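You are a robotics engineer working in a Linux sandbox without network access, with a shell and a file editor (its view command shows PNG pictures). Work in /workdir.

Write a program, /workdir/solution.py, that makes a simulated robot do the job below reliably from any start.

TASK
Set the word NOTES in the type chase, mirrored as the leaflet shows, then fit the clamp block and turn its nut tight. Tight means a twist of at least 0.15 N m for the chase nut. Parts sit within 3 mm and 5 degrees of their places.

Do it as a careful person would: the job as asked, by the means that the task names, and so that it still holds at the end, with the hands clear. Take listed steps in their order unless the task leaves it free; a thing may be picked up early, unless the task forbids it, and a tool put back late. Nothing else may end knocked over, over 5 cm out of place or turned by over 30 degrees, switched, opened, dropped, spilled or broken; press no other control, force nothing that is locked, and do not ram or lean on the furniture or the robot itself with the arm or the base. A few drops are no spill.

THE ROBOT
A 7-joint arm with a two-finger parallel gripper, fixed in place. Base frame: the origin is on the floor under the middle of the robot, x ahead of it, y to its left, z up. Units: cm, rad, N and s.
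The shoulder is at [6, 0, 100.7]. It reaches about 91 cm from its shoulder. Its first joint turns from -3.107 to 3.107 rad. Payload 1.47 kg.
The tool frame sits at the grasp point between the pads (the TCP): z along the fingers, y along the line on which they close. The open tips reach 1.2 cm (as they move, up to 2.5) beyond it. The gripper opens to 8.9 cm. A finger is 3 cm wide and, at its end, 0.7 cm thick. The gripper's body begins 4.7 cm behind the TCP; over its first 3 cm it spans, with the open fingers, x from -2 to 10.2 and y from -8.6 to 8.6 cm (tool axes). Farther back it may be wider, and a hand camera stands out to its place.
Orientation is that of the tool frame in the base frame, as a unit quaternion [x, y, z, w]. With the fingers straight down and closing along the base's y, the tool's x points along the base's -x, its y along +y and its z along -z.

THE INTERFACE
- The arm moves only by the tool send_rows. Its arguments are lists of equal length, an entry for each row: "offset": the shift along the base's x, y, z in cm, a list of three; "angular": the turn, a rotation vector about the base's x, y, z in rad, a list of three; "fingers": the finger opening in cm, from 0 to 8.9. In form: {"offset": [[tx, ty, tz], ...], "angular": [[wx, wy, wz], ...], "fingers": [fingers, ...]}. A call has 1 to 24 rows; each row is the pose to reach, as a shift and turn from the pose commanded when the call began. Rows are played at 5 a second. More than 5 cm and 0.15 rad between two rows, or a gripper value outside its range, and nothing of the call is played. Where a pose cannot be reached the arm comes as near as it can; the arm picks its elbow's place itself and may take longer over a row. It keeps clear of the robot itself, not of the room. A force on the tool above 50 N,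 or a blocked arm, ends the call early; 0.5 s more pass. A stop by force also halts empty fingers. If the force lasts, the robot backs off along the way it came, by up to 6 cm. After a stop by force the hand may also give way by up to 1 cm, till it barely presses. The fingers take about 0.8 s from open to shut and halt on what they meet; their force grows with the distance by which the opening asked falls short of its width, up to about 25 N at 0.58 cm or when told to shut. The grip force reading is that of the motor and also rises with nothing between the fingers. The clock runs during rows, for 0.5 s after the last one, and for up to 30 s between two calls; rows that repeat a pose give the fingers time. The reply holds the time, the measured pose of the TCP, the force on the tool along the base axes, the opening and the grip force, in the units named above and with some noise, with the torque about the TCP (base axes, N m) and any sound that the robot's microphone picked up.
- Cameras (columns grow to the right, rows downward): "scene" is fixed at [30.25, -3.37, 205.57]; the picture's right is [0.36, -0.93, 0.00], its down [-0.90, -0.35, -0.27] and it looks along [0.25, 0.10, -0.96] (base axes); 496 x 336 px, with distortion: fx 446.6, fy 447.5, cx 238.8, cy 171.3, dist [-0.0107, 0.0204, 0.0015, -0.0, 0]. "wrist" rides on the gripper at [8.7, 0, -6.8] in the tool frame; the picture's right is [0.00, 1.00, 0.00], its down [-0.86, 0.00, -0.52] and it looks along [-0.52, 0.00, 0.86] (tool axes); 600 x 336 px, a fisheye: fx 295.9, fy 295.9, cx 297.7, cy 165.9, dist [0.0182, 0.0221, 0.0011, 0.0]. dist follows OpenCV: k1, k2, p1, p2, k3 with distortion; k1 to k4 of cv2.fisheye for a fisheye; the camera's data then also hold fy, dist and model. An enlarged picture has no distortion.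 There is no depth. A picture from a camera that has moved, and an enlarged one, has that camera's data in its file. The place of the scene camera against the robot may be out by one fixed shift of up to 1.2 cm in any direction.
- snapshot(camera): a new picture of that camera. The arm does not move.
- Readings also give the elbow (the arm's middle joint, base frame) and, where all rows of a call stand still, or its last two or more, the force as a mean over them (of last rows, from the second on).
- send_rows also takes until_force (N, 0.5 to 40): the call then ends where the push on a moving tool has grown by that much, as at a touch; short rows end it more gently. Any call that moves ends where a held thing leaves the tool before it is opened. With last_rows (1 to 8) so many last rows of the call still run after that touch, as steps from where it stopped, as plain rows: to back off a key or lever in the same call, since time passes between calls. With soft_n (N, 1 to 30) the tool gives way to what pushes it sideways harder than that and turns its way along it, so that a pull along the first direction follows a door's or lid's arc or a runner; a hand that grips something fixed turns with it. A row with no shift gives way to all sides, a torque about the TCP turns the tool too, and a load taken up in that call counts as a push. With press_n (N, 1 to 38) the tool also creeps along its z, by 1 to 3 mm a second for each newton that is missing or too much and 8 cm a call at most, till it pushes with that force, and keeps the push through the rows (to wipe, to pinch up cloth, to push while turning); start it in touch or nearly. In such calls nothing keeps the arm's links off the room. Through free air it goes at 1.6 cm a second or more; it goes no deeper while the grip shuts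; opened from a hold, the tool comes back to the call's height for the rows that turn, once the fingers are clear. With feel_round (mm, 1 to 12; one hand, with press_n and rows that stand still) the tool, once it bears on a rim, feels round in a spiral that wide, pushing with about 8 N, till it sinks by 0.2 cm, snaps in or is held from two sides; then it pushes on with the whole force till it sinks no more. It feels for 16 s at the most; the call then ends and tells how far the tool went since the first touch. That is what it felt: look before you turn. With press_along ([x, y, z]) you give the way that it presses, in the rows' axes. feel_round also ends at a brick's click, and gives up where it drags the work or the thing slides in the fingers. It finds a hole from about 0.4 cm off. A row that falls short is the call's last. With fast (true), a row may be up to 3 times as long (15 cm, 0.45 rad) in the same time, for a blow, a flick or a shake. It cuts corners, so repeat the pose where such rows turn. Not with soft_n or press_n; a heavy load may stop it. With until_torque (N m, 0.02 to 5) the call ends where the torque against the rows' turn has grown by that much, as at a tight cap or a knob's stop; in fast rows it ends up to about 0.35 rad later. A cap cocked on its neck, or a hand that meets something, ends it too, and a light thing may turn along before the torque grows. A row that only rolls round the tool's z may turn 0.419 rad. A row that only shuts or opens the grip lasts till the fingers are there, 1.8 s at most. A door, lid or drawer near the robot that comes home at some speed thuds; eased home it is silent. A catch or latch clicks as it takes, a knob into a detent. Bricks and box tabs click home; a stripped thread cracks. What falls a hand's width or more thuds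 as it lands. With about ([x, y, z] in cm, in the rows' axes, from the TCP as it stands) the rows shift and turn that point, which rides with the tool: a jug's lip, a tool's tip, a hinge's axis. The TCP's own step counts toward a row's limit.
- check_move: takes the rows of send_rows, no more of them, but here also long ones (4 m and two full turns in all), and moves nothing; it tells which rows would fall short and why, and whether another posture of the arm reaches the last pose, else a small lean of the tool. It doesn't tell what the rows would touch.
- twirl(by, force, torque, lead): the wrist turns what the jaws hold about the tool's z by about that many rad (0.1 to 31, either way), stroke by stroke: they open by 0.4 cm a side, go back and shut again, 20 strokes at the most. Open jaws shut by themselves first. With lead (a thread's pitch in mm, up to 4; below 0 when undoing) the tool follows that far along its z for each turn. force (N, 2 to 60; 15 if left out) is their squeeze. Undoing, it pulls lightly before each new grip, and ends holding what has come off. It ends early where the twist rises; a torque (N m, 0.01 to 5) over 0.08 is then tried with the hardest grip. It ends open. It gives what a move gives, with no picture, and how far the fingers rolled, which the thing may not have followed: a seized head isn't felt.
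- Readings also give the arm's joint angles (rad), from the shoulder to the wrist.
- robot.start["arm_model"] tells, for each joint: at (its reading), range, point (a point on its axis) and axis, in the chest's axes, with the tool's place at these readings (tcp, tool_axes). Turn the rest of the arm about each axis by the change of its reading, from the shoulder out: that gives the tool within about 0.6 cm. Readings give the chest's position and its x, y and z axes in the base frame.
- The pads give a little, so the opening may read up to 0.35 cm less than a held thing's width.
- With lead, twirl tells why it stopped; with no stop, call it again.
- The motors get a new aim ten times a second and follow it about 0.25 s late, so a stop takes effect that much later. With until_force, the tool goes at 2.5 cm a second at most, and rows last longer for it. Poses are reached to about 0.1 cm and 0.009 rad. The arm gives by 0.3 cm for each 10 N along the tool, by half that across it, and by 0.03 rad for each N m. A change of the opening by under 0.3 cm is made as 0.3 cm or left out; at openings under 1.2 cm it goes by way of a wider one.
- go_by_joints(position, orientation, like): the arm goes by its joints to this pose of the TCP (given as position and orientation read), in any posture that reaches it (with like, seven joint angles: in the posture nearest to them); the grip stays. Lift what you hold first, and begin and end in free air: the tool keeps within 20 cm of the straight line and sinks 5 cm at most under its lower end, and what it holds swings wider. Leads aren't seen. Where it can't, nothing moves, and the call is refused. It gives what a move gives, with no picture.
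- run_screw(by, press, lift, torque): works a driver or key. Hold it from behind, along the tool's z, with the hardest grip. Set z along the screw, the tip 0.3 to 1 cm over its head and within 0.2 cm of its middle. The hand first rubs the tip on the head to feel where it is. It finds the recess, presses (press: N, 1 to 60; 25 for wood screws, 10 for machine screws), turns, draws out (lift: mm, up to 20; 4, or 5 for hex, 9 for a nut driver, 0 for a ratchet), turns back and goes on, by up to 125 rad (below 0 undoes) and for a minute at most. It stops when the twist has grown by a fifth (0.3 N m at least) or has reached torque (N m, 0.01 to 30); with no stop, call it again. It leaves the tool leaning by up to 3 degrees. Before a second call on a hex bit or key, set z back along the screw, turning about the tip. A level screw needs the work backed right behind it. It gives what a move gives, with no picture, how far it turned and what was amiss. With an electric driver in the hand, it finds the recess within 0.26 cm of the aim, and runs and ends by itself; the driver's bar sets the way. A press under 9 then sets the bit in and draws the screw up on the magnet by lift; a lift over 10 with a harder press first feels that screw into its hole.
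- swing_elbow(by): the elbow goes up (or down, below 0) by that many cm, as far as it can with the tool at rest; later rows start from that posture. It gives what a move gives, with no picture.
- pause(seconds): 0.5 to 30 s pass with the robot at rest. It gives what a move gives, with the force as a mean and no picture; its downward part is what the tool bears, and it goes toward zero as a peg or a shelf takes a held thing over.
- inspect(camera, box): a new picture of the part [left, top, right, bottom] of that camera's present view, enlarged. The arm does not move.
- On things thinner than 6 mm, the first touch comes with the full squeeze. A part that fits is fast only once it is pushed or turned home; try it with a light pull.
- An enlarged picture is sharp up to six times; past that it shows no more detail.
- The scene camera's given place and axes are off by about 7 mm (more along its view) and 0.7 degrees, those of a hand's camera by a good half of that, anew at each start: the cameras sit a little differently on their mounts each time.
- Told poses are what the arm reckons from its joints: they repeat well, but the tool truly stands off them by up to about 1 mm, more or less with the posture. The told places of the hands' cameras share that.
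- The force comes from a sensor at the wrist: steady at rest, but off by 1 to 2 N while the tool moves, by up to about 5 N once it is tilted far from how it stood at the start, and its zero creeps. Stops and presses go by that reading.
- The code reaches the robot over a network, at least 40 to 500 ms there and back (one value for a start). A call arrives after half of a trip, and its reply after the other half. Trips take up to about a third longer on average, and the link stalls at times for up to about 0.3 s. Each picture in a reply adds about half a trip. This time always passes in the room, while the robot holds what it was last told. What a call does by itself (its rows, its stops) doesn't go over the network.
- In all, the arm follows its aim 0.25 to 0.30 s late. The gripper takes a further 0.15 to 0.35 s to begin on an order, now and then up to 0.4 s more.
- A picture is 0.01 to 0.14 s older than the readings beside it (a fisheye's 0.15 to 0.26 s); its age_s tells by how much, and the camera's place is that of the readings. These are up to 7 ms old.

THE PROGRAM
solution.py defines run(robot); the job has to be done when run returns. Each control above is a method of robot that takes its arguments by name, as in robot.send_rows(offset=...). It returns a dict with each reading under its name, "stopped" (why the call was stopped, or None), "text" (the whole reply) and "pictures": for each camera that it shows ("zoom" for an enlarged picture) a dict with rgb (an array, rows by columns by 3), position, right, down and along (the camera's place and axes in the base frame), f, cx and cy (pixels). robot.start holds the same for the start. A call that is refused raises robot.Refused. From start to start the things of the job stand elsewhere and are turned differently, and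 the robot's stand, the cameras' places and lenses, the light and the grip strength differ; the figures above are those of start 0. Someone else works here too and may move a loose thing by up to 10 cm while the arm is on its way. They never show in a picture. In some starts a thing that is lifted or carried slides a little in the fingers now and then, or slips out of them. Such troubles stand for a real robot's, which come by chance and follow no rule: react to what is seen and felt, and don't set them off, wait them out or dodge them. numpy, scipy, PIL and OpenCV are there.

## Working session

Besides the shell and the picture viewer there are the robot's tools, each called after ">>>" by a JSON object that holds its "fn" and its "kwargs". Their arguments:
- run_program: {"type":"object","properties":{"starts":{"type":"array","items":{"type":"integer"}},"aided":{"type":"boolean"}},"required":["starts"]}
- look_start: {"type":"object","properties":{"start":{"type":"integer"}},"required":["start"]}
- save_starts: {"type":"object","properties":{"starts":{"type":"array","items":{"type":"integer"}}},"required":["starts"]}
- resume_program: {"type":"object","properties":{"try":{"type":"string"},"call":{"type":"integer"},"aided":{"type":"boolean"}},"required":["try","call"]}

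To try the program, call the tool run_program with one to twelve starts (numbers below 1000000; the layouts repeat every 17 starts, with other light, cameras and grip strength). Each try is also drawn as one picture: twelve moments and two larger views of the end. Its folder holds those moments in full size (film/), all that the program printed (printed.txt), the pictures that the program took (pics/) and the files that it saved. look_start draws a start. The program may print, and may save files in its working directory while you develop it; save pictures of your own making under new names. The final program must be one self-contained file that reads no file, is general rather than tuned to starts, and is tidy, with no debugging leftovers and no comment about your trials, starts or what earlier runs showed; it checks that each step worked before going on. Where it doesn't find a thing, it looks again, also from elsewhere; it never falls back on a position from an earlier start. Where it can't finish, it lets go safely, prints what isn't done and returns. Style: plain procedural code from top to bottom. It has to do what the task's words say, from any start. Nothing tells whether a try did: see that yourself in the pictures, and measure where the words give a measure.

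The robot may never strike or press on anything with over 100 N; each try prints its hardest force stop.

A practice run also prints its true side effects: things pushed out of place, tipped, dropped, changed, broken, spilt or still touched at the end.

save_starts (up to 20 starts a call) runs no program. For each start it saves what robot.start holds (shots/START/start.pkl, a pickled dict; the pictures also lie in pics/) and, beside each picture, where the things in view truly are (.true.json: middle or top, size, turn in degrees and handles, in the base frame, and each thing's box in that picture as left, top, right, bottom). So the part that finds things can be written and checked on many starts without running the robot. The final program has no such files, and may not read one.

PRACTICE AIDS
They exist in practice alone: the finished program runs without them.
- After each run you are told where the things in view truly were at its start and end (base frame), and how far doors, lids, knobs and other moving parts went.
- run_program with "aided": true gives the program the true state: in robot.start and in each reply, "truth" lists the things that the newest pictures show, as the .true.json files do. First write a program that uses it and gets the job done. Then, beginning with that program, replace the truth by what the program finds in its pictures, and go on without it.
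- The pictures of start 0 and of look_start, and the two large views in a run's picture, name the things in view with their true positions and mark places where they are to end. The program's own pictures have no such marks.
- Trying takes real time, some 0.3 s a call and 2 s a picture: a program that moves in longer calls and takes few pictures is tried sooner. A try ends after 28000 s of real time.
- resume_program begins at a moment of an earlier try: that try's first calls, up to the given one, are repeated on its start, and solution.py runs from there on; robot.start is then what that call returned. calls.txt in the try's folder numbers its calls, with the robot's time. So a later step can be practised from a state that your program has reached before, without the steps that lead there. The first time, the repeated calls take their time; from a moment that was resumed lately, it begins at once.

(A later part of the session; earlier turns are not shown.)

```bash
cd /workdir && ls -la . src dev runs && cat src/a_head.py src/b_models.py
```

```text
.:
total 44
drwxr-xr-x  8 agent agent 4096 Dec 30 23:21 .
drwxr-xr-x 22 root  root  4096 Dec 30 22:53 ..
drwxr-xr-x  2 agent agent 4096 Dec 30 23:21 dev
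-rw-r--r--  1 agent agent 1115 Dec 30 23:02 mont.py
drwxr-xr-x  2 agent agent 4096 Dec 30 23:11 pics
drwxr-xr-x 13 agent agent 4096 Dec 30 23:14 runs
drwxr-xr-x 19 agent agent 4096 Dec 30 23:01 shots
-rw-r--r--  1 agent agent 5310 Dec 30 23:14 solution.py
drwxr-xr-x  2 agent agent 4096 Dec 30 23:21 src
drwxr-xr-x  3 agent agent 4096 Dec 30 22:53 start0

dev:
total 1664
drwxr-xr-x 2 agent agent    4096 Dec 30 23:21 .
drwxr-xr-x 8 agent agent    4096 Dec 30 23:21 ..
-rw-r--r-- 1 agent agent    2028 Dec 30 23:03 base.py
-rw-r--r-- 1 agent agent     710 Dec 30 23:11 chase.pkl
-rw-r--r-- 1 agent agent     674 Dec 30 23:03 e1.py
-rw-r--r-- 1 agent agent    1583 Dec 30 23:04 e2.py
-rw-r--r-- 1 agent agent    2642 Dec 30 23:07 e3.py
-rw-r--r-- 1 agent agent    2212 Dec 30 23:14 e4.py
-rw-r--r-- 1 agent agent    6035 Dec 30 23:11 geo.py
-rw-r--r-- 1 agent agent    1255 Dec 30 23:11 geo2.py
-rw-r--r-- 1 agent agent     788 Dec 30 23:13 geo3.py
-rw-r--r-- 1 agent agent     950 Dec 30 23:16 geo4.py
-rw-r--r-- 1 agent agent     564 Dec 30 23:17 geo5.py
-rw-r--r-- 1 agent agent    3513 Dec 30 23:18 geo6.py
-rw-r--r-- 1 agent agent    1700 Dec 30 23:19 geo7.py
-rw-r--r-- 1 agent agent 1613272 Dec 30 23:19 glyphs.pkl
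-rw-r--r-- 1 agent agent     972 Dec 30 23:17 he.pkl
-rw-r--r-- 1 agent agent    3098 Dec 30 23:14 m0.py
-rw-r--r-- 1 agent agent     616 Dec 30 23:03 mt.py
-rw-r--r-- 1 agent agent    2357 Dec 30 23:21 t1.py
-rw-r--r-- 1 agent agent    1074 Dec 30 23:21 t2.py
-rw-r--r-- 1 agent agent    1984 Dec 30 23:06 tri.py

runs:
total 52
drwxr-xr-x 13 agent agent 4096 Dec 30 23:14 .
drwxr-xr-x  8 agent agent 4096 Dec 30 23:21 ..
drwxr-xr-x  3 agent agent 4096 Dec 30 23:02 002_start1
drwxr-xr-x  4 agent agent 4096 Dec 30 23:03 003_start1
drwxr-xr-x  4 agent agent 4096 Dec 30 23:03 004_start1
drwxr-xr-x  4 agent agent 4096 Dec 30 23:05 005_start1
drwxr-xr-x  4 agent agent 4096 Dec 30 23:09 006_start1
drwxr-xr-x  4 agent agent 4096 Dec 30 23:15 007_start1
drwxr-xr-x  4 agent agent 4096 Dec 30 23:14 007_start11
drwxr-xr-x  4 agent agent 4096 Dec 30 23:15 007_start12
drwxr-xr-x  4 agent agent 4096 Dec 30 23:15 007_start14
drwxr-xr-x  4 agent agent 4096 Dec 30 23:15 007_start2
drwxr-xr-x  4 agent agent 4096 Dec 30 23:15 007_start8

src:
total 28
drwxr-xr-x 2 agent agent 4096 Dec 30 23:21 .
drwxr-xr-x 8 agent agent 4096 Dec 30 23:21 ..
-rw-r--r-- 1 agent agent 2145 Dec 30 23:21 a_head.py
-rw-r--r-- 1 agent agent 7066 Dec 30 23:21 b_models.py
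-rw-r--r-- 1 agent agent 7485 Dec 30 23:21 c_fit.py
"""Sets NOTES in the type chase, fits the clamp block and tightens its nut.

Units are cm, rad and N. A pose is a 4 x 4 matrix. Every part is found in the pictures of the
hand camera by laying the edges of a small model of it over them.

The chase's frame lies on the table under its middle, x running from the closed end to the stud.
Types and block have their x along the chase's when they sit in it, and their origin underneath.
"""
from types import SimpleNamespace

import cv2
import numpy as np
from numpy.linalg import inv, norm
from scipy.ndimage import gaussian_filter1d
from scipy.spatial.transform import Rotation

WORD = "NOTES"

TYPE_WIDTH = dict(N=1.68, O=1.81, T=1.55, E=1.36, S=1.22, M=2.17, H=1.97)
TYPE_DEPTH, TYPE_HEIGHT, GLYPH_TOP = 1.87, 2.2, 2.3
CHANNEL_END, CHANNEL_FLOOR, CHANNEL_TOP = -7.5, 2.2, 3.4
PLATE_TOP, STUD_X, STUD_TOP = 0.8, 4.95, 2.73
BLOCK_FACE, BLOCK_HEAD, BLOCK_WIDTH, BLOCK_HEIGHT = -3.1, 1.6, 1.89, 2.8
TONGUE_TOP, HOLE_X = 0.6, 1.5
NUT_RADIUS, NUT_HEIGHT = 1.245, 1.4
TIP = 2.5  # from the TCP to the finger tips at small openings


# ---------------------------------------------------------------- geometry

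def frame(place=(0, 0, 0), turn=(0, 0, 0)):
    pose = np.eye(4)
    pose[:3, :3] = Rotation.from_rotvec(turn).as_matrix()
    pose[:3, 3] = place
    return pose


def flat(place, yaw):
    return frame(place, (0, 0, yaw))


def apply(pose, points):
    return np.asarray(points, float) @ pose[:3, :3].T + pose[:3, 3]


def turn_of(pose):
    return Rotation.from_matrix(pose[:3, :3]).as_rotvec()


def wrap(angle):
    return (angle + np.pi) % (2 * np.pi) - np.pi


def yaw_of(pose):
    """The heading of a part or of the hand, read from its y axis."""
    return np.arctan2(-pose[0, 1], pose[1, 1])


def hand_at(place, yaw, tilt=0.0):
    """The hand pointing down; a tilt above zero makes its camera look down more steeply."""
    return flat(place, yaw) @ frame(turn=(0, np.pi + tilt, 0))


def corners(box):
    return np.array([(x, y, z) for x in box[0:2] for y in box[2:4] for z in box[4:6]], float)


MOUNT = frame((8.655, 0, -6.648), (0, -0.5434, 0)) @ flat((0, 0, 0), np.pi / 2)


# ---------------------------------------------------------------- models of the parts

def edge(start, end, facing, facing_too=None, bright=(0, 0, 0), spacing=0.1):
    """Points along an edge, each with its tangent, the two faces that show it and its bright side."""
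    start, end = np.array(start, float), np.array(end, float)
    count = max(1, round(norm(end - start) / spacing))
    points = start + (np.arange(count)[:, None] + 0.5) / count * (end - start)
    rest = np.r_[(end - start) / norm(end - start), facing,
                 facing if facing_too is None else facing_too, bright]
    return np.hstack([points, np.tile(rest, (count, 1))])


def box_edges(box, bevel, spacing=0.1):
    middle = corners(box).mean(0)
    half = corners(box).max(0) - middle
    sides = [sign * axis for axis in np.eye(3) for sign in (-1, 1)]
    edges = []
    for face in sides:
        for side in sides:
            if face @ side == 0:
                at = middle + face * half + side * (half - bevel)
                along = np.cross(face, side) * (half - bevel)
                edges.append(edge(at - along, at + along, face, face + side, spacing=spacing))
    return edges


def loop_edges(loop, z, bright=0, facing=(0, 0, 1), spacing=0.1):
    """The edges of a closed level outline; bright is 1 if its left side is the brighter one."""
    return [edge((*a, z), (*b, z), facing, None, bright * np.array([a[1] - b[1], b[0] - a[0], 0]), spacing)
            for a, b in zip(loop, np.roll(loop, -1, axis=0))]


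def arc(middle, radii, start=0, end=360, count=37):
    angles = np.radians(np.linspace(start, end, count))
    return np.array(middle) + np.stack([np.cos(angles), np.sin(angles)], 1) * radii


def circle(x, radius, count=24):
    return arc((x, 0), radius / np.cos(np.pi / count), count=count + 1)[:-1]


def model(name, boxes, edges):
    rows = np.vstack(edges)
    return SimpleNamespace(name=name, boxes=boxes, points=rows[:, 0:3], tangent=rows[:, 3:6],
                           facing=rows[:, 6:12].reshape(-1, 2, 3), bright=rows[:, 12:15])


def glyph_strokes(letter):
    """The middle lines of a letter as its type shows it, that is mirrored."""
    bow = arc((0, 0.319), (0.378, 0.319), 150, -72)
    return dict(
        N=[[(-0.6, -0.75), (-0.6, 0.75)], [(0.6, -0.75), (0.6, 0.75)], [(-0.54, -0.64), (0.54, 0.64)]],
        O=[arc((0, 0), (0.675, 0.6375), 0, 380, 77)],
        T=[[(-0.635, 0.6375), (0.635, 0.6375)], [(0, -0.75), (0, 0.75)]],
        E=[[(0.44, -0.75), (0.44, 0.75)], [(-0.55, 0.6375), (0.5, 0.6375)], [(-0.37, 0), (0.5, 0)],
           [(-0.55, -0.6375), (0.5, -0.6375)]],
        S=[np.vstack([bow, -bow[::-1]])],
        M=[[(-0.85, -0.75), (-0.85, 0.75)], [(0.85, -0.75), (0.85, 0.75)],
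           [(-0.77, 0.64), (0.04, -0.36)], [(0.77, 0.64), (-0.04, -0.36)]],
        H=[[(-0.75, -0.75), (-0.75, 0.75)], [(0.75, -0.75), (0.75, 0.75)], [(-0.75, 0), (0.75, 0)]],
    )[letter]


def glyph_mask(letter):
    """The glyph at 100 px a cm, in 301 x 301 px, columns along x and rows along y."""
    mask = np.zeros((1204, 1204), np.uint8)
    for stroke in map(np.array, glyph_strokes(letter)):
        along = np.gradient(stroke, axis=0)
        across = along[:, ::-1] * (1, -1) / norm(along, axis=1)[:, None] * 0.1115
        for k in range(len(stroke) - 1):
            piece = np.vstack([(stroke + across)[k:k + 2], (stroke - across)[k:k + 2][::-1]])
            cv2.fillConvexPoly(mask, np.round(piece * 400 + 601.5).astype(np.int32), 255)
    return mask


def type_model(letter):
    half = TYPE_WIDTH[letter] / 2
    body = (-half, half, -TYPE_DEPTH / 2, TYPE_DEPTH / 2, 0, TYPE_HEIGHT)
    mask = glyph_mask(letter)
    edges = box_edges(body, 0.02, 0.14)
    for contour in cv2.findContours(mask, cv2.RETR_LIST, cv2.CHAIN_APPROX_NONE)[0]:
        loop = (cv2.approxPolyDP(contour, 1.5, True)[:, 0] - 601.5) / 400
        edges += loop_edges(loop, GLYPH_TOP, -1, spacing=0.07)
    part = model("type " + letter, [body], edges)
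    part.letter = letter
    part.glyph = cv2.resize(mask, (301, 301), interpolation=cv2.INTER_AREA) / np.float32(255)
    return part


def chase_model():
    boxes = [(-8.5, 8.5, -3, 3, 0, PLATE_TOP), (-8.5, 0.1, -2, 2, PLATE_TOP, CHANNEL_FLOOR),
             (-8.5, 0.1, 1, 2, CHANNEL_FLOOR, CHANNEL_TOP), (-8.5, 0.1, -2, -1, CHANNEL_FLOOR, CHANNEL_TOP),
             (-8.5, CHANNEL_END, -1, 1, CHANNEL_FLOOR, CHANNEL_TOP),
             (2.2, 3.6, 1.04, 1.66, PLATE_TOP, 1.38), (2.2, 3.6, -1.66, -1.04, PLATE_TOP, 1.38)]
    edges = [e for box in boxes for e in box_edges(box, 0.07, 0.2) if e[:, 2].max() > box[4] + 0.1]
    edges += loop_edges(circle(STUD_X, 0.19, 12), STUD_TOP)
    return model("chase", boxes + [(STUD_X - 0.3, STUD_X + 0.3, -0.3, 0.3, 0, STUD_TOP)], edges)


def block_model():
    half = BLOCK_WIDTH / 2
    head = (BLOCK_FACE, BLOCK_FACE + BLOCK_HEAD, -half, half, 0, BLOCK_HEIGHT)
    tongue = (BLOCK_FACE + 0.1, -BLOCK_FACE, -half, half, 0, TONGUE_TOP)
    edges = box_edges(head, 0.04) + [e[e[:, 0] > head[1]] for e in box_edges(tongue, 0.02)]
    edges += loop_edges(circle(HOLE_X, 0.37), TONGUE_TOP)
    return model("clamp block", [head, tongue], edges)


def nut_model():
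    rim = circle(0, NUT_RADIUS, 48)
    edges = loop_edges(rim, NUT_HEIGHT) + loop_edges(circle(0, 0.325), NUT_HEIGHT, -1)
    edges += [edge((*a, 0.3), (*b, 0.3), (*(a + b), 0)) for a, b in zip(rim, np.roll(rim, -1, axis=0))]
    return model("nut", [(-0.9, 0.9, -0.9, 0.9, 0, NUT_HEIGHT), (-1.2, 1.2, -0.4, 0.4, 0.3, NUT_HEIGHT),
                         (-0.4, 0.4, -1.2, 1.2, 0.3, NUT_HEIGHT)], edges)


def tip_of(opening):
    """How far the finger tips stand beyond the TCP; they swing on an arc."""
    return np.interp(opening, (1.9, 3.3, 4.5, 6.0, 7.5, 8.9), (TIP + 0.04, 2.49, 2.375, 2.135, 1.76, 1.25))


def finger_model(opening):
    """Both fingers, with the origin between their tips."""
    boxes, edges = [], []
    for side in (-1, 1):
        pad, back, rib = (side * (opening / 2 + d) for d in (0.006, 0.705, 1.4))
        to_camera = (1, -side, -1)
        edges += [edge(a, b, to_camera, None, bright, 0.05) for a, b, bright in (
            ((1.6, back, -0.22), (1.6, back, -1.2), (0, side, 0)),
            ((1.6, back - side * 0.4, -0.12), (1.6, back - side * 0.08, -0.12), (0, 0, 1)),
            ((-1, pad, 0), (1, pad, 0), (0, -side, 0)),
            ((-1.466, pad, -3.1), (-1.466, pad, -0.7), (0, -side, 0)),
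            ((0.8, rib, -1.2), (0.8, rib, -2.2), (0, side, 0)),
            ((0.8, rib - side * 0.35, -1.024), (0.8, rib - side * 0.08, -1.024), (0, 0, 1)))]
        boxes += [(-1.7, 1.75, *sorted((pad - side * 0.12, back + side * 0.15)), -7, 0.12),
                  (-1, 1, *sorted((pad, rib + side * 0.15)), -4, -0.9),
                  (-1.7, 1.9, *sorted((pad, rib + side * 3)), -8, -3.3)]
    fingers = model("fingers", [], edges)
    fingers.shade = boxes + [(-3, 4.2, -7, 7, -14, -7)]
    return fingers


TYPES = {letter: type_model(letter) for letter in TYPE_WIDTH}
CHASE, BLOCK, NUT = chase_model(), block_model(), nut_model()
```

```bash
cd /workdir && cat src/c_fit.py dev/m0.py dev/t1.py dev/t2.py dev/e4.py dev/mt.py
```

```text
# ---------------------------------------------------------------- laying a model over a picture

def project(picture, points):
    """The pixels of points given in the base frame."""
    x, y, z = np.moveaxis(apply(inv(picture.eye), points), -1, 0)
    if picture.fisheye is None:
        scale = 1 / np.maximum(z, 1e-3)
    else:
        radius = np.hypot(x, y) + 1e-9
        angle = np.arctan2(radius, z)
        scale = angle * np.polyval([*picture.fisheye[::-1], 1], np.minimum(angle, 1.5) ** 2) / radius
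    return np.stack([x, y], -1) * (picture.f * scale)[..., None] + picture.centre


def hidden(points, eye, boxes):
    """Which points one of the boxes hides from the eye."""
    covered = np.zeros(len(points), bool)
    rays = eye - points + 1e-9
    for box in boxes:
        near = (np.array(box[0::2]) + 0.06 - points) / rays
        far = (np.array(box[1::2]) - 0.06 - points) / rays
        covered |= np.minimum(near, far).max(1).clip(0) < np.maximum(near, far).min(1).clip(max=1)
    return covered


def in_sight(picture, points, others=()):
    """Which points lie in the picture, behind neither the hand nor another part."""
    pixels = project(picture, points)
    seen = ((pixels > 4) & (pixels < np.array(picture.tone.shape[1::-1]) - 5)).all(1)
    for boxes, pose in picture.shades + [(part.boxes, pose) for part, pose in others]:
        back = inv(pose)
        seen &= ~hidden(apply(back, points), apply(back, picture.eye[:3, 3]), boxes)
    return seen


def visible_edges(part, pose, picture, others):
    """The model points in view, their pixels, and the unit normals of their edges in the picture."""
    eye = apply(inv(pose), picture.eye[:3, 3])
    faced = (np.einsum("nkj,nj->nk", part.facing, eye - part.points) > 0).any(1)
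    index = np.flatnonzero(faced & ~hidden(part.points, eye, part.boxes))
    index = index[in_sight(picture, apply(pose, part.points[index]), others)]
    pixels, ahead, aside = (project(picture, apply(pose, part.points[index] + 0.01 * shift))
                            for shift in (0, part.tangent[index], part.bright[index]))
    normals = (ahead - pixels)[:, ::-1] * (1, -1)
    normals /= norm(normals, axis=1)[:, None] + 1e-12
    normals *= np.where(((aside - pixels) * normals).sum(1) < 0, -1, 1)[:, None]
    return index, pixels, normals


def px_per_cm(picture, pose):
    return picture.f / norm(picture.eye[:3, 3] - pose[:3, 3])


def edge_offsets(picture, pixels, normals, one_way, reach):
    """For each point, how many px along its normal the best edge within reach lies (nan: none)."""
    steps = np.arange(-np.ceil(reach) - 3, np.ceil(reach) + 3.1, 0.5)
    sideways = normals[:, None, None, ::-1] * (1, -1) * np.arange(-2, 3)[:, None]
    grid = (pixels[:, None, None] + steps[:, None, None] * normals[:, None, None] + sideways).astype(np.float32)
    grid = grid.reshape(len(pixels), -1, 2)
    profile = cv2.remap(picture.tone, grid, None, cv2.INTER_CUBIC, borderMode=cv2.BORDER_REPLICATE)
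    slope = 2 * gaussian_filter1d(profile.reshape(len(pixels), len(steps), 5, 3).mean(2), 1.4, axis=1, order=1)
    strength = norm(slope, axis=2) * ((slope.sum(2) > 0) | ~one_way[:, None])
    before, at, after = strength[:, :-2], strength[:, 1:-1], strength[:, 2:]
    peak = (at > before) & (at >= after) & (at > picture.faint) & (abs(steps[1:-1]) <= reach)
    merit = peak * np.sqrt(at) * np.exp(-2 * (steps[1:-1] / reach) ** 2)
    best = np.arange(len(pixels)), merit.argmax(1)
    fine = 0.25 * (before[best] - after[best]) / np.minimum(before[best] - 2 * at[best] + after[best], -1e-6)
    return np.where(merit[best] > 0, steps[1:-1][best[1]] + fine, np.nan)


def fit(part, pose, picture, slack, reaches=(0.12, 0.08, 0.05, 0.035, 0.035), others=()):
    """Draws the pose onto the picture's edges. Gives it, and the share of edge points that are met.

    slack is how far the pose may be off: three shifts and three turns along the part's own axes.
    """
    scale = px_per_cm(picture, pose)
    start, twist, share = pose, np.zeros(6), 0.0
    firmness = 1 / np.maximum(slack, 1e-5) ** 2
    for reach in reaches:
        reach = max(reach * scale, 1.5)
        index, pixels, normals = visible_edges(part, pose, picture, others)
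        if len(index) < 25:
            return start, 0.0
        offsets = edge_offsets(picture, pixels, normals, part.bright[index].any(1), reach)
        nudged = [project(picture, apply(pose @ frame(d[:3], d[3:]), part.points[index])) for d in 1e-3 * np.eye(6)]
        jacobian = np.stack([((p - pixels) * normals).sum(1) * 1e3 for p in nudged], 1)
        found = np.isfinite(offsets)
        jacobian, offsets, step = jacobian[found], offsets[found], np.zeros(6)
        for _ in range(6):
            weights = 0.3 / (1 + ((offsets - jacobian @ step) / (0.3 * reach)) ** 2)
            step = np.linalg.solve(jacobian.T * weights @ jacobian + np.diag(firmness),
                                   jacobian.T * weights @ offsets - firmness * twist)
        twist += step
        pose = start @ frame(twist[:3], twist[3:])
        share = (abs(offsets - jacobian @ step) < max(0.025 * scale, 1.0)).sum() / len(index)
    return pose, share


def slide(part, poses, picture, span, step, axes=(0, 1), others=()):
    """Of the poses, each shifted by up to span along two of its axes, the one that meets most edges."""
    blur = max(0.6 * step * px_per_cm(picture, poses[0]), 0.8)
    smooth = cv2.GaussianBlur(picture.tone, (0, 0), blur)
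    gx, gy = (cv2.Sobel(smooth, cv2.CV_32F, k, 1 - k) * (blur / 8) for k in (1, 0))
    tensor = np.dstack([(gx * gx).sum(2), 2 * (gx * gy).sum(2), (gy * gy).sum(2)])
    line = np.arange(-span, span + step / 2, step)
    shifts = np.stack(np.meshgrid(line, line), -1).reshape(-1, 2) @ np.eye(3)[list(axes)]
    best, best_merit = poses[0], -1.0
    for pose in poses:
        index, pixels, normals = visible_edges(part, pose, picture, others)
        if len(index) < 25:
            continue
        some = slice(None, None, len(index) // 250 + 1)
        index, pixels, (nx, ny) = index[some], pixels[some], normals[some].T
        rates = np.stack([project(picture, apply(pose, part.points[index] + axis)) - pixels for axis in np.eye(3) / 10])
        grid = (pixels + np.tensordot(shifts * 10, rates, 1)).astype(np.float32)
        seen = cv2.remap(tensor, grid, None, cv2.INTER_LINEAR)
        across = np.einsum("snk,nk->sn", seen, np.stack([nx * nx, nx * ny, ny * ny], 1).astype(np.float32))
        strength = np.sqrt(np.maximum(3 * across - 2 * (seen[..., 0] + seen[..., 2]), 0))
        merit = (strength / (strength + 6)).mean(1)
        if merit.max() > best_merit:
            best, best_merit = pose @ frame(shifts[merit.argmax()]), merit.max()
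    return best


def as_picture(data, correction=None):
    """A camera's reply made ready for use; correction is what the hand camera's place is off by."""
    told = frame(data["position"])
    told[:3, :3] = Rotation.from_matrix(np.stack([data["right"], data["down"], data["along"]], 1)).as_matrix()
    tone = 16 * np.sqrt(data["rgb"].astype(np.float32))
    grain = np.median(abs(np.diff(cv2.blur(tone, (2, 5)), axis=1)))
    return SimpleNamespace(
        rgb=data["rgb"], tone=tone, faint=2.5 + 3 * grain, f=data["f"], centre=np.array([data["cx"], data["cy"]]),
        fisheye=data["dist"] if data.get("model") == "fisheye" else None, shades=[],
        told=told, eye=told if correction is None else told @ correction, hand=told @ inv(MOUNT))

import numpy as np, cv2, pickle
from types import SimpleNamespace
from scipy.spatial.transform import Rotation as Rot

def frame(place=(0, 0, 0), turn=(0, 0, 0)):
    m = np.eye(4); m[:3, :3] = Rot.from_rotvec(turn).as_matrix(); m[:3, 3] = place
    return m
def apply(m, p): return np.asarray(p, float) @ m[:3, :3].T + m[:3, 3]
inv = np.linalg.inv
def wrap(a): return (a + np.pi) % (2 * np.pi) - np.pi
def hand_at(place, yaw, tilt=0.0):
    return frame(place, (0, 0, yaw)) @ frame(turn=(0, np.pi + tilt, 0))
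def hand_yaw(m): return np.arctan2(-m[0, 1], m[1, 1])
MOUNT = frame((8.655, 0, -6.648)); MOUNT[:3, :3] = Rot.from_matrix(np.array([[0, 1, 0], [-.856, 0, -.517], [-.517, 0, .856]]).T).as_matrix()

def note(job, r):
    job.last = r
    job.hand = frame(r['position'], Rot.from_quat(r['orientation']).as_rotvec())
    return r

def move(job, goal, grip=None, step=4.0, rest=1, **kw):
    job.grip = job.grip if grip is None else grip
    a = job.aim
    swing = wrap(np.arctan2(goal[1, 3], goal[0, 3] - 6) - np.arctan2(a[1, 3], a[0, 3] - 6))
    j7 = job.last['joint angles'][6] + swing
    dy = j7 - wrap(j7 - (hand_yaw(goal) - hand_yaw(a)))
    lean = Rot.from_matrix((inv(a) @ frame(turn=(0, 0, -dy)) @ goal)[:3, :3]).as_rotvec()
    shift = goal[:3, 3] - a[:3, 3]
    n = int(max(1, np.ceil(np.linalg.norm(shift) / step), np.ceil((abs(dy) + np.linalg.norm(lean)) / .14)))
    path = [frame(a[:3, 3] + s * shift, (0, 0, s * dy)) @ frame(-a[:3, 3]) @ a @ frame(turn=s * lean) for s in np.minimum(np.arange(1, n + rest + 1) / n, 1)]
    for k in range(0, len(path), 20):
        rows = path[k:k + 20]
        r = note(job, job.robot.send_rows(offset=[(m[:3, 3] - job.aim[:3, 3]).tolist() for m in rows],
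            angular=[Rot.from_matrix(m[:3, :3] @ job.aim[:3, :3].T).as_rotvec().tolist() for m in rows], fingers=[job.grip] * len(rows), **kw))
        e = inv(rows[-1]) @ job.hand
        if r['stopped'] or np.linalg.norm(e[:3, 3]) > .5 or Rot.from_matrix(e[:3, :3]).magnitude() > .025:
            job.aim = job.hand; print('short', r['stopped'], e[:3, 3], r['text'].split('\n')[-1])
            return False
        job.aim = rows[-1]
    return True

def aim_camera(point, yaw, dist, tilt=0.0):
    m = hand_at((0, 0, 0), yaw, tilt)
    m[:3, 3] = np.array(point) - apply(m @ MOUNT, (0, 0, dist))
    return m

def fisheye(c, q):
    q = np.atleast_2d(q); r = np.hypot(q[:, 0], q[:, 1]); th = np.arctan2(r, q[:, 2]); k = c['dist']
    t = th * (1 + k[0]*th**2 + k[1]*th**4 + k[2]*th**6 + k[3]*th**8)
    return q[:, :2] * (c['f'] * t / np.maximum(r, 1e-9))[:, None] + [c['cx'], c['cy']]

def zoom(job, pts):
    uv = fisheye(job.robot.start['pictures']['wrist'], apply(inv(job.hand @ MOUNT), pts))
    box = np.r_[uv.min(0), uv.max(0)].clip(0, [600, 336, 600, 336])
    z = job.robot.inspect(camera='wrist', box=[int(b) for b in box])['pictures']['zoom']
    return dict(z, hand=job.hand, grip=job.last['grip_width'], joints=job.last['joint angles'])

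def begin(robot):
    job = SimpleNamespace(robot=robot, grip=8.9)
    note(job, robot.start); job.aim = job.hand
    return job
import pickle,time
exec(''.join(open('src/'+f).read() for f in ('a_head.py','b_models.py','c_fit.py')))
np.set_printoptions(precision=3,suppress=True,linewidth=200)
def draw(pic,items,others=(),gamma=1):
    im=(255*(pic.rgb[:,:,::-1]/255.)**gamma).astype('u1').copy()
    for part,pose in items:
        for q in visible_edges(part,pose,pic,others)[1]: cv2.circle(im,tuple(np.round(q*8).astype(int)),5,(0,0,255),-1,shift=3)
    return im
def shaded(pic,g):
    pic.shades=[(finger_model(g).shade,pic.hand@frame((0,0,tip_of(g))))]; return pic
if __name__=='__main__':
  print(MOUNT)
  HE=pickle.load(open('dev/he.pkl','rb'))
  for s in (1,2,12,14,8):
    L=pickle.load(open(f'runs/007_start{s}/e4.pkl','rb')); t=L['truth']['type chase']; h=HE[s,'told']
    print(s,'BA',h[:3],np.degrees(h[3:]))
    pit=[]
    for k in (0,1,4):
        pic=shaded(as_picture(L['chase'][k]),8.9); t0=time.time()
        p0=flat((*t['centre'][:2],74),np.radians(t['yaw']))
        p=slide(CHASE,[p0@flat((0,0,z),a) for a in (-.02,0,.02) for z in (-.5,0,.5)],pic,1,.08)
        p,sh=fit(CHASE,p,pic,(1,1,1,.02,.02,.05),(.2,.15,.1,.07,.05,.04,.035))
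        up=pic.hand[:3,:3].T@p[:3,2]; pit.append(up[0]); print('   ',k,np.degrees(up[:2]),round(sh,2),round(pic.faint,1),round(time.time()-t0,2))
    corr=frame(turn=(np.mean([pit[0],pit[2]]),0,0))
    for k in (0,2,3):
        c=L['fing'][k]; pic=as_picture(c,corr); F=finger_model(c['grip']); nom=pic.hand@frame((0,0,tip_of(c['grip'])))
        p=slide(F,[nom@frame((0,0,z)) for z in (-.6,-.3,0,.3,.6)],pic,.9,.06)
        p,sh=fit(F,p,pic,(1,1,1,.02,0,.02),(.15,.1,.07,.05,.035,.035))
        c2=inv(pic.told)@nom@inv(p)@pic.eye; print('   f',k,c2[:3,3],np.degrees(turn_of(c2)),round(sh,2))
  G=pickle.load(open('dev/glyphs.pkl','rb')); ims=[]
  L3=pickle.load(open('runs/006_start1/e3.pkl','rb')); he=frame([0.271,-0.203,0.282],np.radians([-.384,-.149,-.085]))
  PL=dict(N=(63.1, 21.2), O=(64.0, 26.1), M=(65, 31), E=(65.9, 35.9), T=(72, 32.2), H=(71, 27.3), S=(70.1, 22.4))
  for t,r,c in L3:
    if t[0] in PL:
        pic=as_picture(c,he); P=TYPES[t[0]]; p=slide(P,[flat((*PL[t[0]],74.5),np.radians(-101))],pic,.4,.04); p,sh=fit(P,p,pic,(1,1,1,0,0,.1)); print(t,p[:3,3],round(sh,2)); ims.append(draw(pic,[(P,p)])[130:470,130:470])
  cv2.imwrite('pics/a.png',np.vstack([np.hstack(ims[:5]),np.hstack(ims[5:]+[ims[0]*0])]))
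from t1 import *
HE=pickle.load(open('dev/he.pkl','rb'))
for s in (1,2,12,14,8):
    L=pickle.load(open(f'runs/007_start{s}/e4.pkl','rb')); t=L['truth']['type chase']; h=HE[s,'told']
    print(s,'BA',h[:3],np.degrees(h[3:]))
    c=L['fing'][2]; pic=as_picture(c); F=finger_model(c['grip']); nom=pic.hand@frame((0,0,tip_of(c['grip'])))
    p=slide(F,[nom@frame((0,0,z)) for z in (-.6,-.3,0,.3,.6)],pic,.9,.06)
    p,sh=fit(F,p,pic,(1,1,1,.02,0,.02),(.15,.1,.07,.05,.035,.035))
    corr=inv(pic.told)@nom@inv(p)@pic.eye; Q=[]
    for k in (0,1,4,3,6):
        pic=shaded(as_picture(L['chase'][k],corr),8.9)
        p0=flat((*t['centre'][:2],74),np.radians(t['yaw']))
        p=slide(CHASE,[p0@flat((0,0,z),a) for a in (-.02,0,.02) for z in (-.3,0,.3)],pic,.6,.06)
        p,sh=fit(CHASE,p,pic,(1,1,1,0,0,.05),(.2,.15,.1,.07,.05,.04,.035)); Q.append((p,pic))
        print('   ',k,(inv(p0)@p)[:3,3],np.degrees(yaw_of(inv(p0)@p)).round(2),round(sh,2))
    (a,pa),(b,pb)=Q[0],Q[2]
    print('   pitch',np.degrees((a[:3,3]-b[:3,3])@pa.hand[:3,0]/(2*(pa.hand[2,3]-TIP-a[2,3]-2))))
def run(robot):
    np.set_printoptions(precision=3, suppress=True)
    job = begin(robot); log = {}
    up = job.aim.copy(); up[2, 3] = 113; move(job, up)
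    g = aim_camera((62, 10, 74), np.pi + .15, 42, .543)
    r = note(job, robot.go_by_joints(position=g[:3, 3].tolist(), orientation=Rot.from_matrix(g[:3, :3]).as_quat().tolist(), like=[.2, 0, 0, 1.7, 0, 1.2, 0])); job.aim = g
    print(r['text']); move(job, g, 0, rest=6)
    r = robot.snapshot(camera='wrist'); log['over'] = dict(r['pictures']['wrist'], hand=job.hand); T = {t['name']: t for t in r['truth']}
    r = robot.snapshot(camera='scene'); log['scene'] = r['pictures']['scene']; T.update({t['name']: t for t in r['truth']})
    log['truth'] = T
    if 'type chase' in T:
        C = np.array(T['type chase']['centre']); cy = np.radians(T['type chase']['yaw']); ch = frame(C * [1, 1, 0] + [0, 0, 74], (0, 0, cy))
        pts = apply(ch, [(x, y, z) for x in (-9, 9) for y in (-4, 4) for z in (0, 3.5)])
        log['chase'] = []; log['fing'] = []
        move(job, hand_at(C + [-5, 0, 26], cy), 8.9)
        for yaw, d, tilt in [(0, 22, 0), (0, 30, 0), (0, 22, .5), (.9, 22, 0), (-np.pi, 22, 0), (-np.pi, 24, .4), (-np.pi - .9, 22, 0)]:
            if yaw == -np.pi and tilt == 0: move(job, hand_at(C + [-14, 0, 22], cy))
            if yaw == -np.pi and tilt == 0: move(job, hand_at(C + [-14, 0, 22], cy + yaw))
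            move(job, aim_camera(C, cy + yaw, d, tilt), rest=3); log['chase'].append(zoom(job, pts))
        move(job, hand_at(C + [-8, -8, 12], cy + 2.6), rest=1)
        for g in (8.9, 6, 4.5, 3.3, 1.9):
            move(job, job.aim, g, rest=7)
            log['fing'].append(zoom(job, apply(job.hand, [(x, y, z) for x in (-1.8, 1.8) for y in (-g / 2 - 1.2, g / 2 + 1.2) for z in (-1, 2.7)])))
        if abs(C[0] - 65.8) < .1:
            a = job.aim.copy()
            for s in list(np.arange(.03, .4, .03)) + list(np.arange(.36, -.01, -.03)):
                move(job, frame((s, 0, 0)) @ a); print(round(s, 2), job.hand[:3, 3] - a[:3, 3])
            for s in (1, 0, 1, 0, 2, 0, -1, 0, -1, 0):
                move(job, frame((0, 0, s)) @ a); print('z', s, job.hand[:3, 3] - a[:3, 3])
    pickle.dump(log, open('e4.pkl', 'wb'))
import sys, cv2, numpy as np
# usage: mt.py out cols [scale] files...
out, cols = sys.argv[1], int(sys.argv[2]); sc=float(sys.argv[3])
ims=[cv2.imread(f) for f in sys.argv[4:]]
ims=[cv2.resize(i,None,fx=sc,fy=sc,interpolation=cv2.INTER_CUBIC if sc>1 else cv2.INTER_AREA) for i in ims]
h=max(i.shape[0] for i in ims); w=max(i.shape[1] for i in ims)
rows=(len(ims)+cols-1)//cols
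M=np.zeros((rows*h,cols*w,3),np.uint8)
for k,i in enumerate(ims):
    r,c=divmod(k,cols); M[r*h:r*h+i.shape[0],c*w:c*w+i.shape[1]]=i
    cv2.putText(M,sys.argv[4+k].split('/')[-1][:-4],(c*w+3,r*h+13),0,0.45,(0,0,255),1)
cv2.imwrite(out,M)
```

View /workdir/start0/pics/000_scene.png

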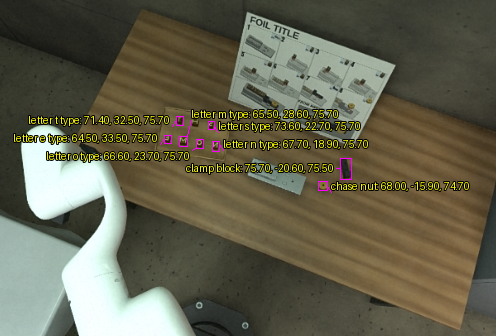

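```bash
cd /workdir && ls shots/0 shots/0/pics runs/007_start1 runs/007_start1/pics | head -60; python3 - <<'E'
import json,glob,numpy as np
for s in range(17):
    T={}
    for f in glob.glob(f'shots/{s}/pics/*.true.json'):
        d=json.load(open(f))
        L=d if isinstance(d,list) else d.get('things',d)
        for t in L: T[t['name']]=t
    def f(n):
        t=T.get(n)
        return '      -      ' if t is None else '(%5.1f %5.1f %4.0f)'%(t['centre'][0],t['centre'][1],t.get('yaw',0) or 0)
    print(s,*[n[:5]+f(n) for n in ('type chase','type tray','clamp block','chase nut','leaflet')])
E
```

```text
runs/007_start1:
calls.txt
e4.pkl
film
film.png
pics
printed.txt
solution.py

runs/007_start1/pics:
000_scene.json
000_scene.png
000_wrist.json
000_wrist.png
005_wrist.json
005_wrist.png
006_scene.json
006_scene.png
010_zoom.json
010_zoom.png
012_zoom.json
012_zoom.png
014_zoom.json
014_zoom.png
017_zoom.json
017_zoom.png
023_zoom.json
023_zoom.png
026_zoom.json
026_zoom.png
028_zoom.json
028_zoom.png
032_zoom.json
032_zoom.png
034_zoom.json
034_zoom.png
037_zoom.json
037_zoom.png
039_zoom.json
039_zoom.png
042_zoom.json
042_zoom.png

shots/0:
pics
start.pkl

shots/0/pics:
000_scene.json
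000_scene.png
000_scene.true.json
000_wrist.json
000_wrist.png
000_wrist.true.json
0 type       -       type       -       clamp( 75.7 -20.6   28) chase( 68.0 -15.9   85) leafl      -      
1 type       -       type ( 67.8  27.9 -101) clamp( 73.8  -6.0  -44) chase( 64.2 -13.2 -137) leafl      -      
2 type ( 50.8  -2.0  -90) type ( 44.9  21.7  -60) clamp( 46.0 -21.1  -24) chase( 59.8  -9.8   74) leafl( 76.8  -0.7  -89)
3 type ( 70.8   8.0  -90) type ( 61.2  30.5 -104) clamp( 64.2  -8.8 -149) chase( 78.4  11.7   31) leafl      -      
4 type       -       type       -       clamp( 56.0   3.5 -122) chase( 58.0 -13.3  170) leafl      -      
5 type ( 60.8  -7.0  -90) type ( 53.9  19.5  -59) clamp( 62.1 -28.2 -139) chase( 49.9 -10.0   16) leafl      -      
6 type ( 60.8  -2.0  -90) type ( 59.1  21.1  -87) clamp( 70.1  -2.9 -124) chase( 45.1 -10.3  -43) leafl      -      
7 type ( 60.8  -7.0  -90) type ( 51.4  17.2  -94) clamp( 57.3 -34.2   90) chase( 71.4  -4.8 -156) leafl      -      
8 type ( 70.8  -7.0  -90) type       -       clamp( 72.2 -30.9  -46) chase( 54.2 -14.4  -84) leafl      -      
9 type       -       type ( 55.0  27.7  -80) clamp( 53.3  -2.2 -124) chase( 63.6 -24.0  102) leafl      -      
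10 type       -       type       -       clamp( 57.0  -9.3   67) chase( 69.2 -12.3  168) leafl      -      
11 type ( 51.5  41.6  -45) type ( 30.3  57.1  -53) clamp( 58.4  21.8 -146) chase( 79.4  38.8 -118) leafl      -      
12 type ( 60.8   3.0  -90) type ( 48.6  28.9  -95) clamp( 51.3   4.7  -56) chase( 62.4 -17.5  110) leafl( 81.4   8.9  -74)
13 type ( 60.8  -2.0  -90) type ( 58.9  25.5 -101) clamp( 47.4   2.4    0) chase( 67.8   2.2 -165) leafl      -      
14 type ( 55.8   8.0  -90) type       -       clamp( 39.5   9.4  -68) chase( 64.9  -3.5 -137) leafl( 80.2   1.6  -88)
15 type ( 60.8  -7.0  -90) type ( 62.9  18.3 -106) clamp( 64.3 -29.4   94) chase( 58.5 -24.0   76) leafl      -      
16 type       -       type ( 62.6  20.0  -98) clamp( 66.9 -22.9  -59) chase( 57.0  -0.7  -86) leafl      -      
```

```bash
cd /workdir && cat runs/007_start1/printed.txt | tail -45; python3 - <<'E'
import pickle,numpy as np
for s in (0,1,5,11,14):
    d=pickle.load(open(f'shots/{s}/start.pkl','rb'))
    print(s,d['chest position'],d['position'])
print(d.keys()); print(d['arm_model'])
E
```

```text
orientation: [0.961, 0.073, 0.266, -0.022]
wrist_force: [0.1, 0.2, -0.1]
moment: [-0.04, 0.03, 0.0]
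grip_width: 8.88
grasp_force: 0.1
joint angles: [0.51, -0.209, -0.311, 2.201, -0.141, 0.6, 0.131]
elbow: [5.8, -2.0, 130.39]
chest position: [-0.0, -0.02, 100.72]
chest axes: [[1.0, 0.0, 0.0], [0.0, 1.0, 0.0], [0.0, 0.0, 1.0]]
0.03 [-0.02  0.   -0.03]
0.06 [ 0.07  0.05 -0.03]
0.09 [ 0.07  0.05 -0.02]
0.12 [ 0.07  0.05 -0.02]
0.15 [ 0.2  -0.02 -0.02]
0.18 [ 0.19 -0.01 -0.02]
0.21 [ 0.19 -0.01 -0.02]
0.24 [ 0.19 -0.02 -0.02]
0.27 [ 0.29  0.   -0.02]
0.3 [ 0.29 -0.01 -0.02]
0.33 [ 0.29 -0.01 -0.02]
0.36 [ 0.4   0.06 -0.02]
0.39 [ 0.39  0.05 -0.02]
0.36 [ 0.39  0.06 -0.02]
0.33 [ 0.39  0.06 -0.02]
0.3 [ 0.29  0.03 -0.01]
0.27 [ 0.3   0.03 -0.02]
0.24 [ 0.3   0.03 -0.02]
0.21 [ 0.19 -0.01 -0.06]
0.18 [ 0.2  -0.01 -0.06]
0.15 [ 0.2   0.   -0.06]
0.12 [ 0.2   0.   -0.06]
0.09 [ 0.1  -0.06 -0.01]
0.06 [ 0.1  -0.06 -0.01]
0.03 [ 0.06  0.06 -0.02]
-0.0 [-0.02  0.01 -0.03]
z 1 [-0.01 -0.01  0.98]
z 0 [-0.01 -0.01 -0.03]
z 1 [0.01 0.03 0.99]
z 0 [-0.03  0.01 -0.01]
z 2 [0.01 0.03 2.01]
z 0 [-0.06 -0.03 -0.02]
z -1 [ 0.    0.05 -1.01]
z 0 [-0.03 -0.05 -0.01]
z -1 [ 0.    0.04 -1.  ]
z 0 [-0.02 -0.05 -0.03]
0 [0.0, -0.01, 100.71] [39.92, 35.47, 108.5]
1 [-0.0, -0.02, 100.72] [40.27, 34.69, 100.06]
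5 [-0.01, -0.0, 100.71] [44.48, -12.75, 103.69]
11 [0.0, 0.01, 100.69] [22.1, 48.43, 101.09]
14 [-0.0, 0.0, 100.68] [41.13, -1.67, 104.95]
dict_keys(['stopped', 'text', 't', 'position', 'orientation', 'wrist_force', 'moment', 'grip_width', 'grasp_force', 'joint angles', 'elbow', 'chest position', 'chest axes', 'pictures', 'arm_model'])
{'at': [1.28264, -0.88523, -0.88488, 2.17154, -0.64263, 1.61775, -2.55202], 'range': [[-3.05433, 3.05433], [-2.02458, 2.05949], [-3.05433, 3.05433], [-0.05236, 3.15905], [-3.05433, 3.05433], [-1.65806, 3.10669], [-3.05433, 3.05433]], 'point': [[6.0, 0.0, 0.0], [6.0, 0.0, 0.0], [-0.45, -21.74, 18.55], [4.05, -20.88, 21.13], [34.83, -5.89, 28.91], [34.83, -5.89, 28.91], [41.14, -1.66, 19.21]], 'axis': [[0.0, 0.0, 1.0], [-0.9588, 0.2842, 0.0], [-0.22, -0.7421, 0.6332], [-0.468, 0.6498, 0.599], [0.8304, 0.5552, 0.0465], [-0.5558, 0.8313, 0.0003], [-0.0006, 0.0, -1.0]], 'slides': [False, False, False, False, False, False, False], 'tcp': [41.14, -1.66, 4.23], 'tool_axes': [[-1.0, 0.0002, 0.0006], [0.0002, 1.0, 0.0], [-0.0006, 0.0, -1.0]]}
```

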